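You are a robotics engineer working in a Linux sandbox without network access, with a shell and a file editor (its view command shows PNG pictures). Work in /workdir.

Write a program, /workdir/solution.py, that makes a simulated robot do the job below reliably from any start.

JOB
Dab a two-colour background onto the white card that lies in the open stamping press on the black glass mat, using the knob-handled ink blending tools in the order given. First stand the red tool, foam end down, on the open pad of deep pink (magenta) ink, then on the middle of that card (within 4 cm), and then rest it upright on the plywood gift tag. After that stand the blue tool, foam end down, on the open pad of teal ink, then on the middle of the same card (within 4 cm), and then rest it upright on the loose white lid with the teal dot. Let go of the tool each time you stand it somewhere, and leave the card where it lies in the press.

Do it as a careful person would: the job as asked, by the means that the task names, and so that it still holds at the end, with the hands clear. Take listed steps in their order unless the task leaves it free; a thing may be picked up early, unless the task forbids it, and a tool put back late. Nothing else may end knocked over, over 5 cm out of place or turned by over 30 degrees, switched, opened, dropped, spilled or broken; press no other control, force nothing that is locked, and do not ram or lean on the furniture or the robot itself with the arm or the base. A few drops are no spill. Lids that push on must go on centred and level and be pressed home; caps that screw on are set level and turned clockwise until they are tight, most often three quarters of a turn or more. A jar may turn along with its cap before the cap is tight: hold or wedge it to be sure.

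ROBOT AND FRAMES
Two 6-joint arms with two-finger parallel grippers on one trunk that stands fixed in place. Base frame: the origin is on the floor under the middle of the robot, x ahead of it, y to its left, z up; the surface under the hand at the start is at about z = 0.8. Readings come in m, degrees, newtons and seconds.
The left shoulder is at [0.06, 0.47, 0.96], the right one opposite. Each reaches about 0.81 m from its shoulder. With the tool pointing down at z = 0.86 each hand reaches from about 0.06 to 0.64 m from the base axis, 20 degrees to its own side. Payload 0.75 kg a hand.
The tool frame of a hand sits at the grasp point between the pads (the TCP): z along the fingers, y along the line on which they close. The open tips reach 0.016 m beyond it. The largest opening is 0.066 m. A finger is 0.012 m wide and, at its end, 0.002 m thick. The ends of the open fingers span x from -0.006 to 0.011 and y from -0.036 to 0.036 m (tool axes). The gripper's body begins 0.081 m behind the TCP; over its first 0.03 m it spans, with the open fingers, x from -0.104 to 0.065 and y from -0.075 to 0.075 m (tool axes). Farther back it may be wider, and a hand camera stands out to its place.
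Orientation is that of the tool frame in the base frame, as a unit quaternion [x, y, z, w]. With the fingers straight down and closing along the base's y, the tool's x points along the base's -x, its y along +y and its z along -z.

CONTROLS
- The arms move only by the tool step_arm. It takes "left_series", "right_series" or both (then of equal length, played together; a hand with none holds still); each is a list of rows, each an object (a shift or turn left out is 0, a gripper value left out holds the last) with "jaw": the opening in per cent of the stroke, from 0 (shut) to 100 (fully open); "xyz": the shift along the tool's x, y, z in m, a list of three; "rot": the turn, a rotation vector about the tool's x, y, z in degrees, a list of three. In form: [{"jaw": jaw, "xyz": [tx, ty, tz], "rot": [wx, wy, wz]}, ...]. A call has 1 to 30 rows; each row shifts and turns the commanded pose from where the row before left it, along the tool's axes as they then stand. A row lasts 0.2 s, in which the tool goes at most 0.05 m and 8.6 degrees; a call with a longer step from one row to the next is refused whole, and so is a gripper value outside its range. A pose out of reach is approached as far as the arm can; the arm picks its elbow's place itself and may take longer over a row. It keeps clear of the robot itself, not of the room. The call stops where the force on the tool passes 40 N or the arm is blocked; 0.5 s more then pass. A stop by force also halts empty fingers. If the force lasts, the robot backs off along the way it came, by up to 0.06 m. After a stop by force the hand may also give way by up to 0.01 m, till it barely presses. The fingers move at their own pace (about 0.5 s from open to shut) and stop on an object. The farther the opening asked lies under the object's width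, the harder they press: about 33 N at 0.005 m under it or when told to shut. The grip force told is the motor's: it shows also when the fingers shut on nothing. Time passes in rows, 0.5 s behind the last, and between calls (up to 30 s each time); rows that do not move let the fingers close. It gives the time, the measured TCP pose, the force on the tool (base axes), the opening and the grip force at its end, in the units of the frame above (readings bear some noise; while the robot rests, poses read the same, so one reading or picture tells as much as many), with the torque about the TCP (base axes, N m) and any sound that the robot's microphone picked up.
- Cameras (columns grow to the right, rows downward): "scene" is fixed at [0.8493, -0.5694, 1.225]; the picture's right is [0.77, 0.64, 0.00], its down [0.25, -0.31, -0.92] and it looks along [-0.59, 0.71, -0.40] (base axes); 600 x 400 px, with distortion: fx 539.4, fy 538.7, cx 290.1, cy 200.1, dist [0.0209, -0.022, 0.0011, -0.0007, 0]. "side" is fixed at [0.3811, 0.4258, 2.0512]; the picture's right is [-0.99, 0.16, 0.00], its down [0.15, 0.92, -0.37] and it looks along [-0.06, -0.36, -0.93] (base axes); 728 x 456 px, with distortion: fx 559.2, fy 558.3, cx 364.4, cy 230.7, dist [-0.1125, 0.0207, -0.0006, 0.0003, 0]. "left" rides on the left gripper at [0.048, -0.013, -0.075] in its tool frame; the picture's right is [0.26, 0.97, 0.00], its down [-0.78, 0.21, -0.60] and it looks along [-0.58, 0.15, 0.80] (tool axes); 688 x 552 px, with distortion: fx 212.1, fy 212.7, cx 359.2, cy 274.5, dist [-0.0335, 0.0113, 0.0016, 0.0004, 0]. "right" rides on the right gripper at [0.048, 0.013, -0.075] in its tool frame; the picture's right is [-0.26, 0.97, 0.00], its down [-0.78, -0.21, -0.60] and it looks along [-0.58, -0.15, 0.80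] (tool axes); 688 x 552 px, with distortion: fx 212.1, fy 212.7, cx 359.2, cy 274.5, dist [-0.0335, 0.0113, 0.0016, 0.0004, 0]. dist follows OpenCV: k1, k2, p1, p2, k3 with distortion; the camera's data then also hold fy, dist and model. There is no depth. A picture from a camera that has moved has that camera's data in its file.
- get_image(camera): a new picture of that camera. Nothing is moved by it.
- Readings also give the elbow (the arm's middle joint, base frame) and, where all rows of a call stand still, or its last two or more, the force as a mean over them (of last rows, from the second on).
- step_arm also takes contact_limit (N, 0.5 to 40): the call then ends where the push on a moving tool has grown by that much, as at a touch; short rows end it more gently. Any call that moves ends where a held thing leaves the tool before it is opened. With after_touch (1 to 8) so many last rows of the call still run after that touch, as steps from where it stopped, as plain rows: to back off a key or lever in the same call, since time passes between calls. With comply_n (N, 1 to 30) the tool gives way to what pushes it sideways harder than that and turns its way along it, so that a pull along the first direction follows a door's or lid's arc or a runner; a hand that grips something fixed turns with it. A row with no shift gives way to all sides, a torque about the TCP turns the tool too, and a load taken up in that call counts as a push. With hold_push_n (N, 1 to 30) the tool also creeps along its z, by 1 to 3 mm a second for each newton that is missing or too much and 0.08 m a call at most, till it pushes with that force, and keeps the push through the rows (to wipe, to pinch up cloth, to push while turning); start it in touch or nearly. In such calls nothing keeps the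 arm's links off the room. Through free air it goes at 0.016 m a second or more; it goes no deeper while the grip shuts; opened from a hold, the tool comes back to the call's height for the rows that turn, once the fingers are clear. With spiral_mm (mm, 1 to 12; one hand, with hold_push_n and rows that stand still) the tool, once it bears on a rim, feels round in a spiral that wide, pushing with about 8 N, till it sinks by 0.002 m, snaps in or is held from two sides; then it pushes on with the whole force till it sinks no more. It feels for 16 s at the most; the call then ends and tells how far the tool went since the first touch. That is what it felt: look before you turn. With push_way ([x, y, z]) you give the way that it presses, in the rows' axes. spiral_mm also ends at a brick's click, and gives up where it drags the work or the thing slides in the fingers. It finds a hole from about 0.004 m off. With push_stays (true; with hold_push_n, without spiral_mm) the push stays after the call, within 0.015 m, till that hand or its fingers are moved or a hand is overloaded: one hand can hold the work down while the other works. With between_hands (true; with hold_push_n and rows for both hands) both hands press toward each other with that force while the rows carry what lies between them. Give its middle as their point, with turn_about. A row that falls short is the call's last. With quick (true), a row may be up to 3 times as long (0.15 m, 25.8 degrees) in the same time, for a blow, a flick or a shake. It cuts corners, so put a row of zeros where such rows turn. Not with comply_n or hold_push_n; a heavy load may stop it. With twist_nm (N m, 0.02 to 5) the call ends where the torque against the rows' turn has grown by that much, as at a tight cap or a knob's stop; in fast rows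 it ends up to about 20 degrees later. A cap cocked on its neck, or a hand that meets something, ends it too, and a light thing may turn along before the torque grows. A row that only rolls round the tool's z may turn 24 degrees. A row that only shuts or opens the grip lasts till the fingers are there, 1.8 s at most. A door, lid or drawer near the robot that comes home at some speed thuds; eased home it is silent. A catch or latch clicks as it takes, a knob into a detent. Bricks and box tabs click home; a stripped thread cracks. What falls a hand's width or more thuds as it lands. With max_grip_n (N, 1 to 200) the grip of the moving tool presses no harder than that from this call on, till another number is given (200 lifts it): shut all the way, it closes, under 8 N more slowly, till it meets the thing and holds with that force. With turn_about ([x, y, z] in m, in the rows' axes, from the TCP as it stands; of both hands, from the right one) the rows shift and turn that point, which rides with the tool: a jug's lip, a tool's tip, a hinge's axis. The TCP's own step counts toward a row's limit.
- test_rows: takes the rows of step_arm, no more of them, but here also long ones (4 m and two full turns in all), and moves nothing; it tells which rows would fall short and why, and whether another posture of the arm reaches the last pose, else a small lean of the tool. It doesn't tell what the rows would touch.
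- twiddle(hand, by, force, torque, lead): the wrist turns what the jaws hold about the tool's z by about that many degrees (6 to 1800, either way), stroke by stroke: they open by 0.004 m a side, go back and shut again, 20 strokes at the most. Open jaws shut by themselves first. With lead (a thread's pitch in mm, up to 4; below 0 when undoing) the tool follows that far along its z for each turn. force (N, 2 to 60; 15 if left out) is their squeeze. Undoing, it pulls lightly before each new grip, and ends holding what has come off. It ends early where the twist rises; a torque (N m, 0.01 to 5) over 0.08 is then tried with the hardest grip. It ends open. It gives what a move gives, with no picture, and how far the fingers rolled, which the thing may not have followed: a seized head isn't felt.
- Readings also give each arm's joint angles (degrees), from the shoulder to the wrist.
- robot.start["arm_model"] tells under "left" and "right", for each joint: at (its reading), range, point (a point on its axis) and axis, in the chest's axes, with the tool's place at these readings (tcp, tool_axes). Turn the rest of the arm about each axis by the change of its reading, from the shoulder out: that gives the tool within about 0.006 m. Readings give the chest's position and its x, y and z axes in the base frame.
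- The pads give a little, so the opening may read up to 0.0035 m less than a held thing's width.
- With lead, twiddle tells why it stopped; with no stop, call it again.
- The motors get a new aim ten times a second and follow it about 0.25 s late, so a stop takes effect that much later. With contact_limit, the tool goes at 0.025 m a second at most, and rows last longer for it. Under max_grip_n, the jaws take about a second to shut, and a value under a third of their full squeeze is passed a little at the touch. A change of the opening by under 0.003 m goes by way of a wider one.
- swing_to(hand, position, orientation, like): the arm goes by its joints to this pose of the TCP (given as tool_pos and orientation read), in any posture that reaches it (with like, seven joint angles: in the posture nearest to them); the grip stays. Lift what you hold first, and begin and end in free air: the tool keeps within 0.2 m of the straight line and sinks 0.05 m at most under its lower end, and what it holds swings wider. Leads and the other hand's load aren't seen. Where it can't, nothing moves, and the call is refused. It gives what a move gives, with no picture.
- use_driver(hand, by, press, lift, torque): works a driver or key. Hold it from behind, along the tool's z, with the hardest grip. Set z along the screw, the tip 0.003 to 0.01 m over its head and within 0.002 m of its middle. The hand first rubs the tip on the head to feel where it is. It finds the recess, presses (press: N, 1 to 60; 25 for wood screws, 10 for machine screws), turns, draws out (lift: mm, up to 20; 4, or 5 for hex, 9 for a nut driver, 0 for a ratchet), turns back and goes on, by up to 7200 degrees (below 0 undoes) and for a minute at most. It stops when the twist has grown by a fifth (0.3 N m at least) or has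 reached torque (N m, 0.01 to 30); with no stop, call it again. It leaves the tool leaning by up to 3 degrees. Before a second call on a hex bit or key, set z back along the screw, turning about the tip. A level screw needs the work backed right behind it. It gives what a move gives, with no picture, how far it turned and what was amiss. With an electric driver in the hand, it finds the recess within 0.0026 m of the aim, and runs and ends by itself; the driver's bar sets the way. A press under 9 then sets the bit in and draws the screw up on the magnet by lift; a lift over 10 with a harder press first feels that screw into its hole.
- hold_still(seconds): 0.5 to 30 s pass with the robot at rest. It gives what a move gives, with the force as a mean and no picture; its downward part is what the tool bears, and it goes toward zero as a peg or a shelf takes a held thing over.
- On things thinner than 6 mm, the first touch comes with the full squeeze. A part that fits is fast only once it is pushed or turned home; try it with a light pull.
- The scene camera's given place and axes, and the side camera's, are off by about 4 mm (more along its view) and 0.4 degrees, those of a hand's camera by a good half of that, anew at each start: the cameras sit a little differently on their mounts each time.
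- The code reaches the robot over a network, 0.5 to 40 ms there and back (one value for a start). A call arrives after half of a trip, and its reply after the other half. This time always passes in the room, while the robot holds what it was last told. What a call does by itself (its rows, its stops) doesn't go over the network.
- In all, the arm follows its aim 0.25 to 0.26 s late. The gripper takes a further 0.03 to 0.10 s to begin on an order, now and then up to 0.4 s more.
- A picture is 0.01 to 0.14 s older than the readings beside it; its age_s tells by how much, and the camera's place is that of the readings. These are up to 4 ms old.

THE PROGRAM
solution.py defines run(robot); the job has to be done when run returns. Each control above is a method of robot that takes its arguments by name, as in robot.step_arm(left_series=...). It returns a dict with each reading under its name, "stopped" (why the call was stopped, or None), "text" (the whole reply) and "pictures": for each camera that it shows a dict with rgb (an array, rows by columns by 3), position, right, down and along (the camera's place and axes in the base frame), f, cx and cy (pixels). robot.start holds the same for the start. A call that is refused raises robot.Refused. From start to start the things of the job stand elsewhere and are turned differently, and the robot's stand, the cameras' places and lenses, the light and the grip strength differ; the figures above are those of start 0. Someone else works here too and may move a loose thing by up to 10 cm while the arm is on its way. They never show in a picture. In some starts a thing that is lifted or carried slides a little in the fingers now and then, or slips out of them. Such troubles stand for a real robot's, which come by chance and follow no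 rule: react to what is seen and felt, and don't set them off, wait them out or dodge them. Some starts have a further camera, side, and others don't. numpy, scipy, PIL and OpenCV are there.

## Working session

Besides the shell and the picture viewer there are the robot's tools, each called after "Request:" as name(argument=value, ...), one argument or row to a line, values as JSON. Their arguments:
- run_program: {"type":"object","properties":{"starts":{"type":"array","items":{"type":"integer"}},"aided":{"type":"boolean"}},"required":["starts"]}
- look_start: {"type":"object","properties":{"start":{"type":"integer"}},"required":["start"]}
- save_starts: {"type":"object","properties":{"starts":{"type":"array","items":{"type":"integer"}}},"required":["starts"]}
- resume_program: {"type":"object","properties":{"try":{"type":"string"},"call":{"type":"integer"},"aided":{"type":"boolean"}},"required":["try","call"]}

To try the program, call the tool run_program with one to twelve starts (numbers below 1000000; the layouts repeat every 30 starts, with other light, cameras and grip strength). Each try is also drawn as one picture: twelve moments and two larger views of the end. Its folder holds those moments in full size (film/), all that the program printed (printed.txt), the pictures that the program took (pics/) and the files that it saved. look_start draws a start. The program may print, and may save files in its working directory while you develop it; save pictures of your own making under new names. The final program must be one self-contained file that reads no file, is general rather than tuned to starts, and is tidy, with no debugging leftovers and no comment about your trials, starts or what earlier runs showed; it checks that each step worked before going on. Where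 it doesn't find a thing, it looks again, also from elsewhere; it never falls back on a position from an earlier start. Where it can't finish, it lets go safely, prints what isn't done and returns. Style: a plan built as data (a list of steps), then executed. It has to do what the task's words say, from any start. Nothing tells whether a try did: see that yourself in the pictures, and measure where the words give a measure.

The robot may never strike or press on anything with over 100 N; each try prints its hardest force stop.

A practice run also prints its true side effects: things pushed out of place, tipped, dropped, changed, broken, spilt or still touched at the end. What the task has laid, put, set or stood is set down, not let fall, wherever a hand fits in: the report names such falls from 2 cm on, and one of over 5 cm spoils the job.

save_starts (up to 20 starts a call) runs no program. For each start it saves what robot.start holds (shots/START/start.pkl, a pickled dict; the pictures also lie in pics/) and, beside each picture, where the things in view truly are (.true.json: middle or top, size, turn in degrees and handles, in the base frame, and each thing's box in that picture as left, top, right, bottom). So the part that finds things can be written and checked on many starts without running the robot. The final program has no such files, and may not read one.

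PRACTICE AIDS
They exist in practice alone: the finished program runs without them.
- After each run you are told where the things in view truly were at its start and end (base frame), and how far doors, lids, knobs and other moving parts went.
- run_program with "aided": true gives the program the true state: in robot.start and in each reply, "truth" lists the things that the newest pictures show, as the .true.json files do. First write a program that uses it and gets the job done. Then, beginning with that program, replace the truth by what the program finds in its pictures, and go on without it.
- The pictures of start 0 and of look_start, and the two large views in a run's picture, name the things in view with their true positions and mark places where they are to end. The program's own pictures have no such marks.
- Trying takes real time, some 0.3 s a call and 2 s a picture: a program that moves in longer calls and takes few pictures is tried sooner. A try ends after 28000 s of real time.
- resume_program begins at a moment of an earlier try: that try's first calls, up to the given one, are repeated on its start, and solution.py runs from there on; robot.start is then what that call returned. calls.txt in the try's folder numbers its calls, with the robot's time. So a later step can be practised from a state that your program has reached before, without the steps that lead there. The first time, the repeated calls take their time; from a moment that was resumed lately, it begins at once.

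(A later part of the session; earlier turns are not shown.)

Request:
run_program(
  starts=[4,7],
  aided=true,
)

```text
start 4: the program crashed; ended at 55 s after 49 calls; force stops 0; side effects: none; picture: runs/009_start4/film.png
truly, at the start (base frame, m): ink blending tool middle [0.455, 0.194, 0.835], turned 94.0 degrees; pink ink pad middle [0.441, 0.099, 0.809], turned -5.0 degrees; card panel middle [0.667, 0.184, 0.81], its own corners [[0.596, 0.237, 0.81], [0.598, 0.128, 0.81], [0.739, 0.131, 0.81], [0.737, 0.24, 0.81]], 100% lying open; plywood gift tag middle [0.447, -0.058, 0.801], turned -92.0 degrees; ink blending tool middle [0.33, 0.258, 0.835], turned 28.0 degrees; teal ink pad middle [0.276, 0.055, 0.809], turned 70.0 degrees; teal ink pad lid middle [0.3, -0.08, 0.806], turned -90.0 degrees; grey ink pad lid middle [0.529, -0.072, 0.82], turned 2.0 degrees; grey ink pad middle [0.529, -0.072, 0.814], turned 2.0 degrees; lilac ink pad middle [0.659, 0.346, 0.814], turned -105.0 degrees; stamping press middle [0.698, 0.16, 0.812], turned -90.0 degrees; scrap paper sheet middle [0.698, 0.162, 0.809], its own corners [[0.589, 0.244, 0.809], [0.59, 0.079, 0.809], [0.807, 0.08, 0.809], [0.806, 0.246, 0.809]], 100% lying open; masking tape strip middle [0.642, 0.076, 0.813], turned -90.0 degrees
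truly, at the end (base frame, m): ink blending tool middle [0.455, 0.194, 0.835], turned 94.0 degrees; pink ink pad middle [0.441, 0.099, 0.809], turned -5.0 degrees; card panel middle [0.667, 0.184, 0.81], its own corners [[0.596, 0.237, 0.81], [0.598, 0.128, 0.81], [0.739, 0.131, 0.81], [0.737, 0.24, 0.81]], 100% lying open; plywood gift tag middle [0.447, -0.058, 0.801], turned -92.0 degrees; ink blending tool middle [0.33, 0.258, 0.835], turned 28.0 degrees; teal ink pad middle [0.276, 0.055, 0.809], turned 70.0 degrees; teal ink pad lid middle [0.3, -0.08, 0.806], turned -90.0 degrees; scrap paper sheet middle [0.698, 0.162, 0.809], its own corners [[0.589, 0.244, 0.809], [0.59, 0.079, 0.809], [0.807, 0.08, 0.809], [0.806, 0.246, 0.809]], 100% lying open; stamping press middle [0.698, 0.16, 0.812], turned -90.0 degrees; glass craft mat middle [0.708, 0.106, 0.802], turned -90.0 degrees; masking tape strip middle [0.642, 0.076, 0.813], turned -90.0 degrees; lilac ink pad middle [0.659, 0.346, 0.814], turned -105.0 degrees; lilac ink pad lid middle [0.778, 0.355, 0.811], turned -91.0 degrees; stamping press lid middle [0.699, -0.046, 0.812], turned to 181.0 degrees (shut 0.0, open 181.0); bar magnet middle [0.897, 0.22, 0.807], turned -86.0 degrees; foam pad middle [0.699, -0.055, 0.807], its own corners [[0.586, 0.023, 0.807], [0.594, -0.143, 0.806], [0.812, -0.132, 0.807], [0.804, 0.033, 0.807]], 100% lying open
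truly, parts that move: stamping press lid turns from 0 (shut) to 181 (open) degrees: 181 at the start, 181 to 181 on the way, 181 at the end
Traceback (most recent call last):
  File "solution.py", line 207, in run
    L.go(at(T[n],.96,pitch,0.0))
    ~~~~^^^^^^^^^^^^^^^^^^^^^^^^
  File "solution.py", line 176, in go
    assert np.linalg.norm(self.read.p - goal.p) < 0.03
           ^^^^^^^^^^^^^^^^^^^^^^^^^^^^^^^^^^^^^^^^^^^
AssertionError

start 7: the program crashed; ended at 46 s after 44 calls; force stops 0; side effects: none; picture: runs/009_start7/film.png
truly, at the start (base frame, m): ink blending tool middle [0.469, 0.143, 0.835], turned -92.0 degrees; pink ink pad middle [0.474, 0.038, 0.809], turned -169.0 degrees; card panel middle [0.717, 0.184, 0.81], its own corners [[0.646, 0.237, 0.81], [0.648, 0.128, 0.81], [0.789, 0.131, 0.81], [0.787, 0.24, 0.81]], 100% lying open; plywood gift tag middle [0.469, -0.11, 0.801], turned -162.0 degrees; ink blending tool middle [0.317, 0.183, 0.835], turned -33.0 degrees; teal ink pad middle [0.344, 0.036, 0.809], turned 178.0 degrees; teal ink pad lid middle [0.35, -0.08, 0.806], turned -90.0 degrees; grey ink pad lid middle [0.579, -0.072, 0.82], turned 2.0 degrees; grey ink pad middle [0.579, -0.072, 0.814], turned 2.0 degrees
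truly, at the end (base frame, m): ink blending tool middle [0.469, 0.143, 0.835], turned -92.0 degrees; pink ink pad middle [0.474, 0.038, 0.809], turned -169.0 degrees; card panel middle [0.717, 0.184, 0.81], its own corners [[0.646, 0.237, 0.81], [0.648, 0.128, 0.81], [0.789, 0.131, 0.81], [0.787, 0.24, 0.81]], 100% lying open; plywood gift tag middle [0.469, -0.11, 0.801], turned -162.0 degrees; ink blending tool middle [0.317, 0.183, 0.835], turned -33.0 degrees; teal ink pad middle [0.344, 0.036, 0.809], turned 178.0 degrees; teal ink pad lid middle [0.35, -0.08, 0.806], turned -90.0 degrees; grey ink pad lid middle [0.579, -0.072, 0.82], turned 2.0 degrees; grey ink pad middle [0.579, -0.072, 0.814], turned 2.0 degrees; background stamp middle [0.72, -0.063, 0.817], turned -89.0 degrees; stamping press lid middle [0.749, -0.046, 0.812], turned to 181.0 degrees (shut 0.0, open 181.0); foam pad middle [0.749, -0.055, 0.807], its own corners [[0.636, 0.023, 0.807], [0.644, -0.143, 0.806], [0.862, -0.132, 0.807], [0.854, 0.033, 0.807]], 100% lying open; masking tape strip middle [0.692, 0.076, 0.813], turned -90.0 degrees; spare card panel middle [0.67, -0.35, 0.8], its own corners [[0.603, -0.292, 0.8], [0.597, -0.4, 0.8], [0.737, -0.408, 0.8], [0.743, -0.3, 0.8]], 100% lying open; glass craft mat middle [0.758, 0.106, 0.802], turned -90.0 degrees; cleaning cloth middle [0.455, -0.674, 0.803], its own corners [[0.346, -0.577, 0.803], [0.355, -0.772, 0.803], [0.552, -0.764, 0.806], [0.543, -0.57, 0.803]], 100% lying open
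truly, parts that move: stamping press lid turns from 0 (shut) to 181 (open) degrees: 181 at the start, 181 to 181 on the way, 181 at the end
Traceback (most recent call last):
  File "solution.py", line 207, in run
    L.go(at(T[n],.96,pitch,0.0))
    ~~~~^^^^^^^^^^^^^^^^^^^^^^^^
  File "solution.py", line 176, in go
    assert np.linalg.norm(self.read.p - goal.p) < 0.03
           ^^^^^^^^^^^^^^^^^^^^^^^^^^^^^^^^^^^^^^^^^^^
AssertionError
```

```bash
cd /workdir; cut -c1-118 runs/009_start7/trace.txt | tail -22; echo; cut -c1-118 runs/009_start4/trace.txt | tail -8
```

```text
go t 11.3 err [ 2.  -1.6 -1.8] F [8.1, -10.3, 2.3] [48.0, -11.6, 0.0, 121.3, 0.2, 50.9, 0.0] [-48.  90. 110.  -0.  51.
go t 12.4 err [ 1.3 -1.9  7.4] F [2.3, -2.0, 7.5] [48.1, -4.6, 0.0, 124.3, 0.3, 39.5, -0.1] [-48.  83. 113.  -0.  40. 
go t 13.4 err [ 1.6 -1.8  6.3] F [2.2, -3.2, 7.6] [48.1, 0.4, 0.0, 124.9, 0.4, 34.0, -0.2] [-48.  78. 114.  -0.  34.  
go t 16.0 err [ 1.5 -1.6 -1. ] F [5.4, -10.4, -1.1] [67.6, -6.1, 0.0, 142.3, -75.5, 30.8, 108.3] [ -68.   85.  131.   
go t 17.1 err [ 2.1 -3.   6.6] F [3.3, -2.1, 6.2] [69.0, -0.6, 0.0, 145.7, -104.1, 37.3, 138.6] [ -69.   79.  134.  10
go t 18.9 err [-1.1  1.1 -7. ] F [-0.9, 0.4, -10.2] [67.9, -17.8, 0.0, 134.7, -50.4, 40.3, 77.2] [-68.  96. 123.  50. 
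go t 21.7 err [-3.6  1.9  1.8] F [-14.3, 11.2, -6.6] [38.6, 14.6, 0.0, 82.9, 0.2, 62.4, 0.0] [-39.  64.  72.  -0.  62.
go t 23.2 err [ 1.3 -2.3  8.5] F [2.8, -3.5, 6.0] [38.6, 19.2, 0.0, 91.7, 0.3, 48.5, -0.1] [-39.  60.  80.  -0.  49.  
go t 24.2 err [-0.3 -1.1  5.8] F [-3.0, 1.5, 3.6] [38.7, 23.1, 0.0, 91.8, 0.4, 44.9, -0.2] [-39.  56.  81.  -0.  45.  
go t 25.9 err [-1.2 -1.9 -9.4] F [13.0, -9.7, -4.8] [34.8, 17.0, 0.0, 111.2, 33.1, 16.8, -43.1] [-35.  62. 100. -33.  
go t 28.3 err [-1.7  2.   0.5] F [-14.0, 11.1, -6.4] [38.4, 14.9, 0.0, 82.8, 0.5, 62.2, -0.7] [-38.  64.  72.  -1.  62
go t 30.2 err [-1.4  2.7  0.4] F [-14.5, 15.4, -2.5] [46.0, 30.2, 0.0, 70.2, 0.3, 50.2, -0.1] [-46.  49.  59.  -0.  50
go t 31.4 err [ 1.5 -1.   7.4] F [3.5, -2.5, 6.2] [46.1, 33.5, 0.0, 75.4, 0.4, 40.7, -0.2] [-46.  45.  64.  -0.  41.  
go t 32.6 err [ -0.9   1.9 -23.1] F [-1.4, 2.5, -8.7] [46.1, 32.5, 0.0, 70.4, 0.3, 49.5, -0.1] [-46.  46.  59.  -0.  4
go t 34.5 err [  2.5   0.2 -10.8] F [10.0, -16.1, 0.1] [56.6, 16.8, 0.0, 93.6, 0.0, 41.1, 0.1] [-57.  62.  83.   0.  4
go t 35.7 err [ 2.1 -1.9  8.3] F [2.2, -3.0, 6.8] [56.8, 19.5, 0.0, 98.8, -0.1, 31.2, 0.2] [-57.  59.  88.   0.  31.  
go t 36.9 err [ -0.4   2.7 -17.2] F [0.0, 1.6, -8.7] [56.7, 16.8, 0.0, 94.7, -0.2, 40.6, 0.4] [-57.  62.  84.   0.  41
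go t 38.9 err [ 0.6  3.  -0.3] F [-9.0, 18.6, -1.6] [62.1, 32.5, 0.0, 68.3, -0.3, 44.7, 0.1] [-62.  46.  57.   0.  45.
go t 40.1 err [ 1.3 -0.9  7.1] F [2.2, -4.9, 5.3] [62.2, 35.8, 0.0, 73.3, -0.3, 35.5, 0.2] [-62.  43.  62.   0.  35.  
go t 41.2 err [  0.6   2.9 -24.8] F [-0.7, 2.4, -8.5] [62.2, 34.7, 0.0, 68.6, -0.5, 44.1, 0.4] [-62.  44.  57.   0.  4
go t 43.2 err [-2.9  1.4 -1. ] F [-15.5, 20.5, -1.1] [55.0, 43.9, 0.0, 57.3, -0.2, 24.8, 0.0] [-55.  35.  46.   0.  25
go t 44.3 err [-0.4 -2.   7.9] F [3.4, -4.8, 5.6] [54.9, 48.0, 0.0, 60.3, 0.1, 16.7, -0.3] [-55.  31.  49.  -0.  16.  

go t 42.2 err [ 1.4  3.8 -0.6] F [-7.6, 19.9, -3.2] [66.3, 27.9, 0.0, 76.2, -0.9, 41.4, 0.5] [-66.  51.  65.   1.  41.
go t 43.3 err [ 3.7 -1.2  5.1] F [2.8, -5.1, 6.4] [66.3, 32.2, 0.0, 80.0, -0.9, 32.8, 0.5] [-66.  47.  69.   1.  33.  
go t 44.5 err [ -0.4   2.7 -27. ] F [-0.2, 3.5, -9.3] [66.5, 30.5, 0.0, 76.1, -0.9, 41.2, 0.5] [-67.  48.  65.   1.  4
go t 46.6 err [-1.7  1.8 -3.6] F [-12.0, 16.5, 0.6] [53.9, 32.3, 0.0, 78.7, -1.2, 15.1, 0.9] [-54.  46.  68.   2.  15.
go t 47.9 err [ 1.9 -1.6  5.6] F [4.1, -4.5, 5.9] [53.8, 37.3, 0.0, 81.0, -2.6, 6.7, 2.2] [-54.  41.  70.   2.   7.  -
go t 49.0 err [ -1.1   2.3 -28.9] F [-1.8, 2.2, -10.1] [53.8, 34.6, 0.0, 78.8, -1.5, 14.5, 1.1] [-54.  44.  68.   2.  
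go t 53.1 err [-2.8 -0.3  0.1] F [-22.6, 11.0, -2.5] [25.3, 38.5, 0.0, 62.2, 0.3, 34.8, -0.2] [-25.  40.  51.  -0.  35
go t 54.2 err [-1.  -1.   6.5] F [5.1, -2.6, 5.9] [25.3, 42.0, 0.0, 66.7, 0.4, 26.2, -0.3] [-25.  37.  56.  -0.  26.  
```

```bash
cd /workdir && ls && cat vis.py
```

```text
body.py
boxerr.py
cstat.py
devfit.py
geo.py
loc.py
mock.py
mot.py
pics
runs
sheet.py
shots
solution.py
start0
survey.py
survey2.py
v
vis.py
import cv2
import numpy as np
from scipy.optimize import least_squares
from scipy.spatial.transform import Rotation as Rot

UP = np.array([0.0, 0.0, 1.0])


def turn(vector):
    return cv2.Rodrigues(np.asarray(vector, float))[0]


class Pose:
    def __init__(self, R, p):
        self.R, self.p = np.array(R, float), np.array(p, float)

    def __matmul__(self, other):
        return Pose(self.R @ other.R, self.R @ other.p + self.p)

    def __call__(self, points):
        return np.asarray(points, float) @ self.R.T + self.p

    def inv(self):
        return Pose(self.R.T, -self.R.T @ self.p)


def about(pivot, rotation, shift=(0, 0, 0)):
    R = turn(rotation)
    return Pose(R, pivot - R @ pivot + shift)


def level(x, y, z, yaw=0.0):
    return Pose(turn([0, 0, yaw]), [x, y, z])


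def polygon(corners, step=0.004):
    corners = np.array(corners, float)
    return np.vstack([np.linspace(a, b, max(1, int(np.linalg.norm(b - a) / step)), endpoint=False)
                      for a, b in zip(corners, np.roll(corners, -1, 0))])


def rectangle(length, width, radius=0.0):
    arcs = [np.array([sx * (length / 2 - radius), sy * (width / 2 - radius)]) + radius * np.array([np.cos(a), np.sin(a)])
            for k, (sx, sy) in enumerate([(1, 1), (-1, 1), (-1, -1), (1, -1)])
            for a in (k + np.linspace(0, 1, 4 if radius else 1)) * np.pi / 2]
    return polygon(arcs, max(0.004, length / 40))


def slab(outline, low, high):
    return np.array([np.c_[outline * s, np.full(len(outline), z)] for s, z in ((0, low), (1, low), (1, high), (0, high))])


def lathe(profile):
    angle = np.linspace(0, 2 * np.pi, 48, endpoint=False)
    return np.array([np.c_[r * np.cos(angle), r * np.sin(angle), np.full(48, z)] for r, z in profile])


class View:
    def __init__(self, picture, wood=None):
        self.rgb = np.asarray(picture["rgb"], np.float32)
        self.size = np.array(self.rgb.shape[1::-1])
        self.f = np.array([picture["f"], picture.get("fy", picture["f"])])
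        self.c = np.array([picture["cx"], picture["cy"]])
        self.dist = np.array(picture.get("dist", np.zeros(5)), float)
        axes = np.array([picture["right"], picture["down"], picture["along"]]).T
        self.pose = Pose(Rot.from_matrix(axes).as_matrix(), picture["position"])
        smooth = cv2.GaussianBlur(self.rgb, (0, 0), 0.8) + 6
        log = np.log(smooth)
        tone = np.dstack([log[..., 0] - log[..., 1], log[..., 2] - log[..., 1], log.mean(2)])
        if wood is None:
            woody = (abs(tone[..., 0] - 0.22) < 0.22) & (abs(tone[..., 1] + 0.35) < 0.2) & (tone[..., 2] > 4.2)
            wood = np.median(tone[woody], 0)
        self.wood = wood
        self.tone = tone - wood
        self.smooth = smooth / np.exp(wood[2])

    def project(self, points):
        q = self.pose.inv()(points)
        x, y = (q[..., k] / np.maximum(q[..., 2], 1e-3) for k in (0, 1))
        k1, k2, p1, p2, k3 = self.dist
        r2 = np.minimum(x * x + y * y, 6.0)
        radial = 1 + r2 * (k1 + r2 * (k2 + r2 * k3))
        return np.stack([x * radial + 2 * p1 * x * y + p2 * (r2 + 2 * x * x),
                         y * radial + 2 * p2 * x * y + p1 * (r2 + 2 * y * y)], -1) * self.f + self.c

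    def rays(self, pixels):
        K = np.array([[self.f[0], 0, self.c[0]], [0, self.f[1], self.c[1]], [0, 0, 1]])
        flat = cv2.undistortPoints(np.asarray(pixels, float).reshape(-1, 1, 2), K, self.dist).reshape(-1, 2)
        return np.c_[flat, np.ones(len(flat))] @ self.pose.R.T

    def on_plane(self, pixels, z):
        rays = self.rays(pixels)
        return self.pose.p + rays * ((z - self.pose.p[2]) / np.minimum(rays[:, 2], -1e-3))[:, None]

    def cover(self, mesh):
        mask = np.zeros(self.size[::-1], np.uint8)
        pixels = np.clip(self.project(mesh) * 8, -2e4, 2e4).astype(np.int32)
        for low, high in zip(pixels, pixels[1:]):
            cv2.fillConvexPoly(mask, cv2.convexHull(np.vstack([low, high])), 1, shift=3)
        return mask

    def outline(self, mesh):
        """Points on the silhouette of a mesh, with the silhouette's outward normals in the picture."""
        ahead = np.roll(mesh, -1, 1)
        normals = np.cross(ahead[1:] - mesh[:-1], mesh[1:] - ahead[:-1])
        front = (normals * (self.pose.p - mesh[:-1])).sum(-1) > 0
        across = front != np.roll(front, 1, 1)
        around = front[1:] != front[:-1]
        a = np.vstack([mesh[:-1][across], mesh[1:-1][around]])
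        b = np.vstack([mesh[1:][across], ahead[1:-1][around]])
        sign = np.where(np.r_[front[across], front[:-1][around]], 1.0, -1.0)
        points, along = (a + b) / 2, self.project(b) - self.project(a)
        normal = sign[:, None] * along[:, ::-1] * [1, -1] / (np.linalg.norm(along, axis=1)[:, None] + 1e-9)
        pixels = self.project(points)
        keep = ((pixels > 3) & (pixels < self.size - 4)).all(1) & (np.linalg.norm(along, axis=1) > 1e-3)
        keep &= sample(self.cover(mesh), pixels + 2 * normal) == 0
        return points[keep], normal[keep]


def sample(image, pixels):
    grid = np.asarray(pixels, np.float32)
    flat = grid.reshape(len(grid), -1, 2)
    return cv2.remap(image, flat, None, cv2.INTER_LINEAR).reshape(grid.shape[:-1] + image.shape[2:])
```

```bash
cd /workdir && cat mot.py && cat body.py && cat devfit.py && cat mock.py && cat sheet.py
```

```text
LOG = open('trace.txt', 'w')
def heading_frame(heading, pitch):
    return turn([0, 0, heading]) @ turn([0, np.pi - pitch, 0])

def log_turn(R):
    return Rot.from_matrix(R).as_rotvec()

class Arm:
    def __init__(self, robot, name):
        self.robot, self.name = robot, name
        model = robot.start["arm_model"][name]
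        points = np.array(model["point"])
        self.shoulder = points[1] + robot.start["chest position"]
        self.upper, self.fore, self.hand = (np.linalg.norm(a - b) for a, b in
                                            ((points[3], points[1]), (points[5], points[3]), (model["tcp"], points[5])))
        self.note(robot.start)
        self.aim = self.read
    def note(self, reply):
        self.reply = reply
        self.read = Pose(Rot.from_quat(reply[self.name + "_orientation"]).as_matrix(), reply[self.name + "_tool_pos"])
        self.width = reply[self.name + "_width"]
    def bearing(self, p):
        return np.arctan2(p[1] - self.shoulder[1], p[0] - self.shoulder[0])
    def joints(self, pose):
        wrist = pose.p - self.hand * pose.R[:, 2] - self.shoulder
        far = min(np.linalg.norm(wrist), self.upper + self.fore - 1e-6)
        waist = np.arctan2(wrist[1], wrist[0])
        rise = np.arctan2(wrist[2], np.hypot(*wrist[:2]))
        lift = rise + np.arccos((self.upper ** 2 + far ** 2 - self.fore ** 2) / (2 * self.upper * far))
        slope = rise - np.arccos((self.fore ** 2 + far ** 2 - self.upper ** 2) / (2 * self.fore * far))
        local = (turn([0, 0, waist]) @ turn([0, -slope, 0])).T @ pose.R
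        bend = np.arccos(np.clip(local[0, 2], -1, 1))
        roll = np.arctan2(local[1, 2], -local[2, 2])
        spin = np.arctan2(local[0, 1], -local[0, 0])
        return np.degrees([waist, lift, lift - slope, roll, bend, spin])
    def go(self, goal, jaw=None, step=0.02):
        assert self.joints(goal)[2] > 15, goal.p
        a = self.aim; w = log_turn(a.R.T @ goal.R)
        at = lambda s: Pose(a.R @ turn(w * s), a.p + (goal.p - a.p) * s)
        S = np.linspace(0, 1, 41); J = np.array([self.joints(at(s)) for s in S])
        cost = np.maximum((abs(np.diff(J, axis=0)) / [5, 4, 5, 12, 6, 12]).clip(0,1.5).max(1), max(np.linalg.norm(goal.p - a.p) / step, np.degrees(np.linalg.norm(w)) / 5, 1e-6) / 40)
        total = np.r_[0, np.cumsum(cost)]; n = int(np.ceil(total[-1]))
        poses = [a] + [at(s) for s in np.interp(np.linspace(0, total[-1], n + 1)[1:], total, S)]
        rows = []
        for p, q in zip(poses, poses[1:]):
            d = p.inv() @ q
            rows.append(dict(xyz=d.p.tolist(), rot=np.degrees(log_turn(d.R)).tolist()))
            if jaw is not None: rows[-1]['jaw'] = jaw
        for k in range(0, len(rows), 30):
            self.note(self.robot.step_arm(**{self.name + '_series': rows[k:k + 30]}))
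        self.aim = goal
        r = self.reply; h = self.name
        assert np.linalg.norm(self.read.p - goal.p) < 0.03
        print('go t', r['t'], 'err', np.round((self.read.p - goal.p) * 1000, 1), 'F', r[h + '_contact_force'], r[h + '_joint angles'], np.round(self.joints(self.read)), r['stopped'], 'w', self.width, file=LOG, flush=True)
import pickle
def run(robot):
    log=[]
    L,R=Arm(robot,'left'),Arm(robot,'right')
    truth=robot.start['truth']
    T={t['name']:np.array(t['centre']) for t in truth}
    blue,red=sorted([np.array(t['centre']) for t in truth if t['name']=='ink blending tool'],key=lambda p:p[0])
    def snap(tag,c='left'):
        r=robot.get_image(camera=c); r['tag']=tag; r['reading']=L.reply; log.append(r)
    def at(p,z,pitch,back=0,dh=0):
        F=heading_frame(L.bearing(p)+np.radians(dh),np.radians(pitch))
        g=Pose(F,np.r_[p[:2],z]-back*F[:,2])
        while L.joints(g)[2]<25: g.p[:2]+=(L.shoulder-g.p)[:2]*.005
        return g
    R.go(Pose(heading_frame(0,0),[.25,-.5,1.1]),step=.04)
    L.go(Pose(heading_frame(0,np.radians(-10)),[.37,.11,1.04])); snap('survey1')
    L.go(Pose(heading_frame(-.3,np.radians(15)),[.40,.10,1.08])); snap('survey2')
    L.go(at(blue,.865,20,.12)); snap('blue')
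    for b in (.06,.03): L.go(at(blue,.865,20,b)); snap('blue')
    L.go(at(blue,.865,45,.06,25)); snap('blue')
    L.go(at(blue,.875,55,.035,25)); snap('blue')
    L.go(at(blue,.95,45,.06,25))
    L.go(at(red,.95,20,.06)); 
    for b in (.06,.03): L.go(at(red,.865,20,b)); snap('red')
    L.go(at(red,.87,40,.035,-10)); snap('red')
    L.go(at(red,.95,20,.06)); 
    for n,pitch in (('pink ink pad',30),('teal ink pad',30),('teal ink pad lid',35),('plywood gift tag',55),('card panel',45)):
        L.go(at(T[n],.96,pitch,0.0)); snap(n)
        L.go(at(T[n],.90,pitch,0.0)); snap(n)
        L.go(at(T[n],.96,pitch,0.0))
    L.go(at(T['card panel'],1.0,35,0.05)); snap('card')
    L.go(L.aim,jaw=30); L.go(L.aim,jaw=30); snap('card')
    L.go(L.aim,jaw=0); L.go(L.aim,jaw=0); snap('card')
    snap('side','side'); snap('scene','scene')
    pickle.dump(dict(start=robot.start,log=log),open('log.pkl','wb'))
    def brief(r): print([l for l in r['text'].split('\n') if not l.startswith(('left_','right','chest'))], r['stopped'], r['left_tool_pos'], r['left_joint angles'], file=LOG, flush=True)
    brief(robot.step_arm(left_series=[dict(xyz=[-.02,0,.014])]*12))
    brief(robot.step_arm(left_series=[dict(xyz=[0,0,0])]))
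    g=at([.45,.15],1.0,20)
    brief(robot.swing_to(hand='left',position=g.p.tolist(),orientation=Rot.from_matrix(g.R).as_quat().tolist()))
    brief(robot.step_arm(left_series=[dict(xyz=[0,0,0])]))
    brief(robot.step_arm(left_series=[dict(xyz=(g.R.T@[0,0,.03]).tolist())]))
    brief(robot.step_arm(left_series=[dict(xyz=(g.R.T@[0,0,-.01]).tolist())]*6,contact_limit=3))
    brief(robot.step_arm(left_series=[dict(xyz=[0,0,0])]))
    brief(robot.step_arm(left_series=[dict(xyz=(g.R.T@[0,0,.03]).tolist())]))
    print(robot.test_rows(left_series=[dict(xyz=[-.3,0,.1])])['text'], file=LOG, flush=True)
    return
    snap('side','side'); snap('scene','scene')
    pickle.dump(dict(start=robot.start,log=log),open('log.pkl','wb'))
import pickle, numpy as np, cv2
from vis import *
np.set_printoptions(suppress=True,linewidth=200,precision=2)
def sig(x): return np.clip(x+0.5,0,1)
def like(v,kind):
    rg,bg,l=v.tone[...,0],v.tone[...,1],v.tone[...,2]
    if kind=='pink': return sig((rg-0.42)/0.3)*sig((bg-0.42)/0.2)
    if kind=='teal': return sig((-rg-0.5)/0.3)*sig((-l-0.3)/0.3)
    if kind=='red': return sig((rg-0.17)/0.2)*sig((bg-0.1)/0.12)*sig((0.5-bg)/0.15)
    if kind=='blue': return sig((-rg-0.33)/0.15)*sig((bg-0.35)/0.08)
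    if kind=='white': return sig((bg-0.14)/0.15)*sig((l+0.15)/0.5)*sig((0.1-rg)/0.2)
    if kind=='mat': return sig((-l-0.5)/0.6)
    if kind=='tag': return sig((l-0.1)/0.4)
FINGERS=[np.array([[298,203],[298,235],[180,450],[90,552],[0,552],[0,180],[150,205]]),np.array([[428,238],[688,330],[688,552],[510,552],[455,450],[420,260]])]
def edges(v,L,mesh,reach,blocked):
    P,n=v.outline(mesh)
    if len(P)<3: return P[:0],n[:0],n[:0]
    u=v.project(P); s=np.arange(-reach-3,reach+3.01,0.5)
    g=u[:,None]+s[None,:,None]*n[:,None]
    l=sample(L.astype(np.float32),g); rgb=sample(v.smooth,g); b=sample(blocked,g)
    step=(l[:,:-12]+l[:,2:-10]-l[:,10:-2]-l[:,12:])/2
    grad=np.linalg.norm(rgb[:,7:-5]-rgb[:,5:-7],axis=2)
    sc=np.clip(step,0,1)*np.sqrt(grad)*(1-0.3*(s[6:-6]/reach)**2)
    k=sc.argmax(1); i=np.arange(len(k))
    w=(abs(np.arange(sc.shape[1])-k[:,None])<=3)*grad**4
    off=(w*s[6:-6]).sum(1)/(w.sum(1)+1e-20)
    ok=(step[i,k]>0.25)&(b[i,k+6]==0)
    return P[ok],n[ok],(u+off[:,None]*n)[ok]
FELT=[0.092,0.062,0.014]
def things(truth,felt=None):
    felt=felt or FELT; out=[]
    for t in truth:
        c=t['centre'];y=np.radians(t.get('yaw',0))
        if t['name'] in('pink ink pad','teal ink pad'): out.append((t['name'][:4],level(c[0],c[1],t['foot_top_z'][0],y)(slab(rectangle(felt[1],felt[0]),felt[2],.018))))
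        if t['name']=='teal ink pad lid': out.append(('white',level(c[0],c[1],.8,y)(slab(rectangle(.075,.105,.007),0,.0125))))
        if t['name']=='glass craft mat': out.append(('mat',level(c[0],c[1],.8,y)(slab(rectangle(.635,.434),0,.005))))
        if t['name']=='scrap paper sheet':
            C=np.array(t['corners']); m=C.mean(0); C=C[np.argsort(np.arctan2(*(C-m)[:,1::-1].T))]
            out.append(('white',slab(polygon(C[:,:2]-m[:2],.008),0,1e-5)+m))
    return out
def localise(v,objs,tcp,x0=np.zeros(6),reaches=(30,20,10,5,3),blocked=None):
    read=v.read=getattr(v,'read',v.pose)
    if blocked is None:
        blocked=np.zeros(v.size[::-1],np.uint8); cv2.fillPoly(blocked,FINGERS,1); blocked=cv2.dilate(blocked,np.ones((9,9)))
    Ls={k:like(v,k) for k,_ in objs}; x=np.array(x0,float)
    for reach in reaches:
        v.pose=about(tcp,x[:3],x[3:])@read
        E=[edges(v,Ls[k],m,reach,blocked) for k,m in objs]
        P,n,u=[np.vstack([e[i] for e in E]) for i in range(3)]
        def f(x):
            v.pose=about(tcp,x[:3],x[3:])@read
            return np.r_[((v.project(P)-u)*n).sum(1),x[:3]/.3,x[3:]/.02]
        s=least_squares(f,x,loss='cauchy',f_scale=max(.5,reach/6),x_scale=[.01]*3+[.003]*3); x=s.x
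    r=f(x)[:-6]
    return x,r,u
def draw(v,objs,u=None):
    im=np.ascontiguousarray(v.rgb.astype(np.uint8))
    for k,m in objs:
        P,n=v.outline(m)
        for a in v.project(P).round().astype(int): im[a[1],a[0]]=(0,255,0)
    if u is not None:
        for a in np.clip(u.round().astype(int),0,v.size-1): im[a[1],a[0]]=(255,0,0)
    return im
def cam_mount(start,hand='left'):
    v=View(start['pictures'][hand])
    return Pose(Rot.from_quat(start[hand+'_orientation']).as_matrix(),start[hand+'_tool_pos']).inv()@v.pose
if __name__=='__main__':
    from sheet import sheet
    st=pickle.load(open('shots/0/start.pkl','rb')); M=cam_mount(st)
    L=pickle.load(open('runs/003_start0/log.pkl','rb')); objs=things(L[1]['truth']); ims=[]
    for r in L[2:]+pickle.load(open('runs/004_start0/log.pkl','rb'))[3:]:
        if 'left' not in r['pictures']: continue
        v=View(r['pictures']['left']); hand=v.pose@M.inv()
        x,res,u=localise(v,objs,hand.p,[-.08,0,.03,0,0,0])
        print(hand.p,'pitch %3.0f'%np.degrees(np.arccos(-hand.R[2,2])),'rot',np.degrees(x[:3]),'tool',np.degrees(hand.R.T@x[:3]),'mm',x[3:]*1000,'tool',hand.R.T@x[3:]*1000,len(res),'%.2f'%np.median(abs(res)))
        ims.append(draw(v,objs,u))
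    sheet([ims[i] for i in (0,2,7,8,9,10)],'v/a.png',3)
import pickle,json,glob,runpy,sys,os,numpy as np
from scipy.spatial.transform import Rotation as Rot
class Mock:
    class Refused(Exception): pass
    def __init__(s,n):
        s.start=pickle.load(open(f'/workdir/shots/{n}/start.pkl','rb')); T={}
        for f in glob.glob(f'/workdir/shots/{n}/pics/*.true.json'):
            for t in json.load(open(f))['things']: T[(t['name'],tuple(t['centre']))]=t
        s.start['truth']=list(T.values()); s.r=dict(s.start)
    def step_arm(s,left_series=None,right_series=None,**k):
        s.r=dict(s.r)
        for h,rows in(('left',left_series),('right',right_series)):
            p=np.array(s.r[h+'_tool_pos']);R=Rot.from_quat(s.r[h+'_orientation'])
            for r in rows or []:
                assert np.linalg.norm(r.get('xyz',0))<=.05 and np.linalg.norm(r.get('rot',0))<=8.6
                p=p+R.apply(r.get('xyz',[0,0,0]));R=R*Rot.from_rotvec(r.get('rot',[0,0,0]),degrees=True)
            s.r[h+'_tool_pos']=p.tolist();s.r[h+'_orientation']=R.as_quat().tolist()
        return s.r
    def get_image(s,camera): return dict(pictures={})
    def swing_to(s,**k): return s.r
    def test_rows(s,**k): return s.r
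os.makedirs('/tmp/mock',exist_ok=True); os.chdir('/tmp/mock')
for n in sys.argv[1:]: runpy.run_path('/workdir/solution.py')['run'](Mock(int(n))); print(n,'ok')
import sys
from PIL import Image, ImageDraw
def sheet(files,out,cols,scale=1.0):
    ims=[Image.open(f).convert('RGB') if isinstance(f,str) else Image.fromarray(f) for f in files]
    if scale!=1: ims=[i.resize((int(i.size[0]*scale),int(i.size[1]*scale)),Image.LANCZOS) for i in ims]
    w=max(i.size[0] for i in ims);h=max(i.size[1] for i in ims)
    rows=(len(ims)+cols-1)//cols
    S=Image.new('RGB',(w*cols,h*rows))
    for i,im in enumerate(ims):
        S.paste(im,((i%cols)*w,(i//cols)*h))
        if isinstance(files[i],str): ImageDraw.Draw(S).text(((i%cols)*w+3,(i//cols)*h+3),files[i].split('/')[-1],fill=(255,255,0))
    S.save(out)
if __name__=='__main__':
    sheet(sys.argv[4:],sys.argv[1],int(sys.argv[2]),float(sys.argv[3]))
```

```bash
cd /workdir && ls runs runs/009_start4/pics runs/009_start7/pics runs/009_start4 && cat runs/009_start4/trace.txt | cut -c1-200 && python sheet.py v/a.png 3 0.7 $(ls runs/009_start4/pics/*left.png | sed -n 2,13p)
```

```text
runs:
003_start0
004_start0
005_start0
006_start0
007_start0
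007_start4
007_start7
008_start4
008_start7
009_start4
009_start7

runs/009_start4:
calls.txt
film
film.png
pics
printed.txt
solution.py
trace.txt

runs/009_start4/pics:
000_left.json
000_left.png
000_right.json
000_right.png
000_scene.json
000_scene.png
000_side.json
000_side.png
004_left.json
004_left.png
006_left.json
006_left.png
009_left.json
009_left.png
011_left.json
011_left.png
013_left.json
013_left.png
015_left.json
015_left.png
018_left.json
018_left.png
023_left.json
023_left.png
025_left.json
025_left.png
027_left.json
027_left.png
031_left.json
031_left.png
033_left.json
033_left.png
037_left.json
037_left.png
039_left.json
039_left.png
042_left.json
042_left.png
045_left.json
045_left.png
048_left.json
048_left.png
050_left.json
050_left.png
054_left.json
054_left.png
057_left.json
057_left.png

runs/009_start7/pics:
000_left.json
000_left.png
000_right.json
000_right.png
000_scene.json
000_scene.png
000_side.json
000_side.png
004_left.json
004_left.png
006_left.json
006_left.png
009_left.json
009_left.png
011_left.json
011_left.png
013_left.json
013_left.png
015_left.json
015_left.png
018_left.json
018_left.png
023_left.json
023_left.png
025_left.json
025_left.png
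027_left.json
027_left.png
031_left.json
031_left.png
033_left.json
033_left.png
037_left.json
037_left.png
039_left.json
039_left.png
042_left.json
042_left.png
045_left.json
045_left.png
048_left.json
048_left.png
050_left.json
050_left.png
go t 4.8 err [ 0.1 -0.8 -4.7] F [0.5, 1.2, -7.1] [-10.2, -30.6, 0.0, 111.7, 0.9, 99.6, -10.1] [-10. 109. 100.   1. 100. -10.] None w 0.066
go t 8.0 err [1.3 1.2 1. ] F [-18.0, 18.9, -11.4] [46.3, 30.1, 0.0, 50.6, 6.9, 106.0, 47.7] [-46.  49.  39.  -7. 106. -48.] None w 0.066
go t 10.0 err [  2.1  -2.7 -13.6] F [17.1, -20.2, 9.7] [50.7, 23.0, 0.0, 57.9, -8.3, 88.4, 33.4] [-51.  56.  47.   8.  88. -33.] None w 0.066
go t 13.9 err [ 1.2 -1.5 -1.7] F [9.9, -9.8, 2.1] [38.4, -19.9, 0.0, 128.9, -0.3, 51.5, 0.4] [-38.  99. 118.   0.  51.  -0.] None w 0.066
go t 15.1 err [ 1.9 -1.2  6.5] F [0.9, -2.1, 7.7] [38.1, -12.2, 0.0, 132.5, -0.2, 38.9, 0.1] [-38.  91. 121.   0.  39.  -0.] None w 0.066
go t 16.1 err [ 2.  -0.9  6.2] F [2.3, -1.7, 7.6] [38.1, -6.8, 0.0, 133.4, -0.2, 32.6, 0.2] [-38.  86. 122.   0.  33.  -0.] None w 0.066
go t 18.6 err [ 1.9 -2.1  0.3] F [7.1, -10.1, -1.7] [61.6, -13.4, 0.0, 149.6, -73.9, 33.4, 109.6] [ -62.   92.  138.   74.   33. -110.] None w 0.066
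go t 19.9 err [ 1.6 -2.5  5.7] F [3.1, -2.3, 7.0] [63.7, -6.5, 0.0, 153.5, -102.2, 40.3, 140.9] [ -64.   85.  142.  102.   40. -141.] None w 0.066
go t 21.7 err [-1.1  2.6 -8. ] F [1.0, -0.8, -10.1] [61.9, -26.1, 0.0, 141.6, -50.1, 44.0, 78.8] [-62. 105. 130.  50.  44. -79.] None w 0.066
go t 24.4 err [-3.4  1.3  1. ] F [-14.7, 8.8, -5.8] [35.1, 6.6, 0.0, 94.2, -0.2, 58.9, 0.0] [-35.  72.  83.   0.  59.  -0.] None w 0.066
go t 26.0 err [ 1.5 -1.   6.8] F [3.3, -1.6, 6.6] [35.0, 11.9, 0.0, 103.1, -0.2, 44.2, -0.2] [-35.  67.  92.  -0.  44.   0.] None w 0.066
go t 26.9 err [ 0.5 -0.1  5.8] F [0.4, 0.6, 5.1] [35.0, 15.9, 0.0, 103.2, -0.2, 40.3, -0.2] [-35.  63.  92.   0.  40.   0.] None w 0.066
go t 28.7 err [-0.3 -1.4 -8.8] F [13.9, -7.4, -4.4] [30.6, 10.8, 0.0, 120.8, 41.6, 14.3, -52.4] [-31.  68. 110. -42.  14.  53.] None w 0.066
go t 31.1 err [-0.7  2.4 -2. ] F [-12.4, 9.4, -6.0] [34.7, 7.2, 0.0, 93.9, 0.0, 58.9, -0.2] [-35.  72.  83.  -0.  59.   0.] None w 0.066
go t 33.1 err [-1.2  3.3 -0.1] F [-12.5, 12.6, -2.4] [44.1, 17.2, 0.0, 91.3, -0.1, 42.0, 0.2] [-44.  62.  80.   0.  42.  -0.] None w 0.066
go t 34.2 err [1.7 0.6 6.8] F [3.9, -2.5, 6.5] [44.1, 21.5, 0.0, 95.9, -0.2, 32.3, -0.2] [-44.  57.  85.   0.  32.  -0.] None w 0.066
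go t 35.4 err [ -1.6   1.4 -19.3] F [-1.5, 1.6, -9.0] [44.3, 19.5, 0.0, 91.1, -0.3, 41.8, 0.1] [-44.  59.  80.   0.  42.  -0.] None w 0.066
go t 37.8 err [ 1.7  0.1 -8.9] F [9.8, -15.3, 0.5] [62.5, 7.8, 0.0, 106.2, -0.6, 37.7, 0.2] [-62.  71.  95.   1.  38.  -0.] None w 0.066
go t 38.9 err [ 2.6 -0.7  5.7] F [2.4, -2.5, 6.3] [62.4, 11.4, 0.0, 111.8, -0.9, 26.4, 0.5] [-62.  67. 101.   1.  26.  -1.] None w 0.066
go t 40.1 err [  0.3   3.1 -16.6] F [-1.6, 1.7, -9.4] [62.5, 8.0, 0.0, 107.5, -0.8, 36.5, 0.5] [-62.  71.  96.   1.  37.  -1.] None w 0.066
go t 42.2 err [ 1.4  3.8 -0.6] F [-7.6, 19.9, -3.2] [66.3, 27.9, 0.0, 76.2, -0.9, 41.4, 0.5] [-66.  51.  65.   1.  41.  -1.] None w 0.066
go t 43.3 err [ 3.7 -1.2  5.1] F [2.8, -5.1, 6.4] [66.3, 32.2, 0.0, 80.0, -0.9, 32.8, 0.5] [-66.  47.  69.   1.  33.  -0.] None w 0.066
go t 44.5 err [ -0.4   2.7 -27. ] F [-0.2, 3.5, -9.3] [66.5, 30.5, 0.0, 76.1, -0.9, 41.2, 0.5] [-67.  48.  65.   1.  41.  -0.] None w 0.066
go t 46.6 err [-1.7  1.8 -3.6] F [-12.0, 16.5, 0.6] [53.9, 32.3, 0.0, 78.7, -1.2, 15.1, 0.9] [-54.  46.  68.   2.  15.  -1.] None w 0.066
go t 47.9 err [ 1.9 -1.6  5.6] F [4.1, -4.5, 5.9] [53.8, 37.3, 0.0, 81.0, -2.6, 6.7, 2.2] [-54.  41.  70.   2.   7.  -2.] None w 0.066
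go t 49.0 err [ -1.1   2.3 -28.9] F [-1.8, 2.2, -10.1] [53.8, 34.6, 0.0, 78.8, -1.5, 14.5, 1.1] [-54.  44.  68.   2.  15.  -1.] None w 0.066
go t 53.1 err [-2.8 -0.3  0.1] F [-22.6, 11.0, -2.5] [25.3, 38.5, 0.0, 62.2, 0.3, 34.8, -0.2] [-25.  40.  51.  -0.  35.  -0.] None w 0.066
go t 54.2 err [-1.  -1.   6.5] F [5.1, -2.6, 5.9] [25.3, 42.0, 0.0, 66.7, 0.4, 26.2, -0.3] [-25.  37.  56.  -0.  26.   0.] None w 0.066
```

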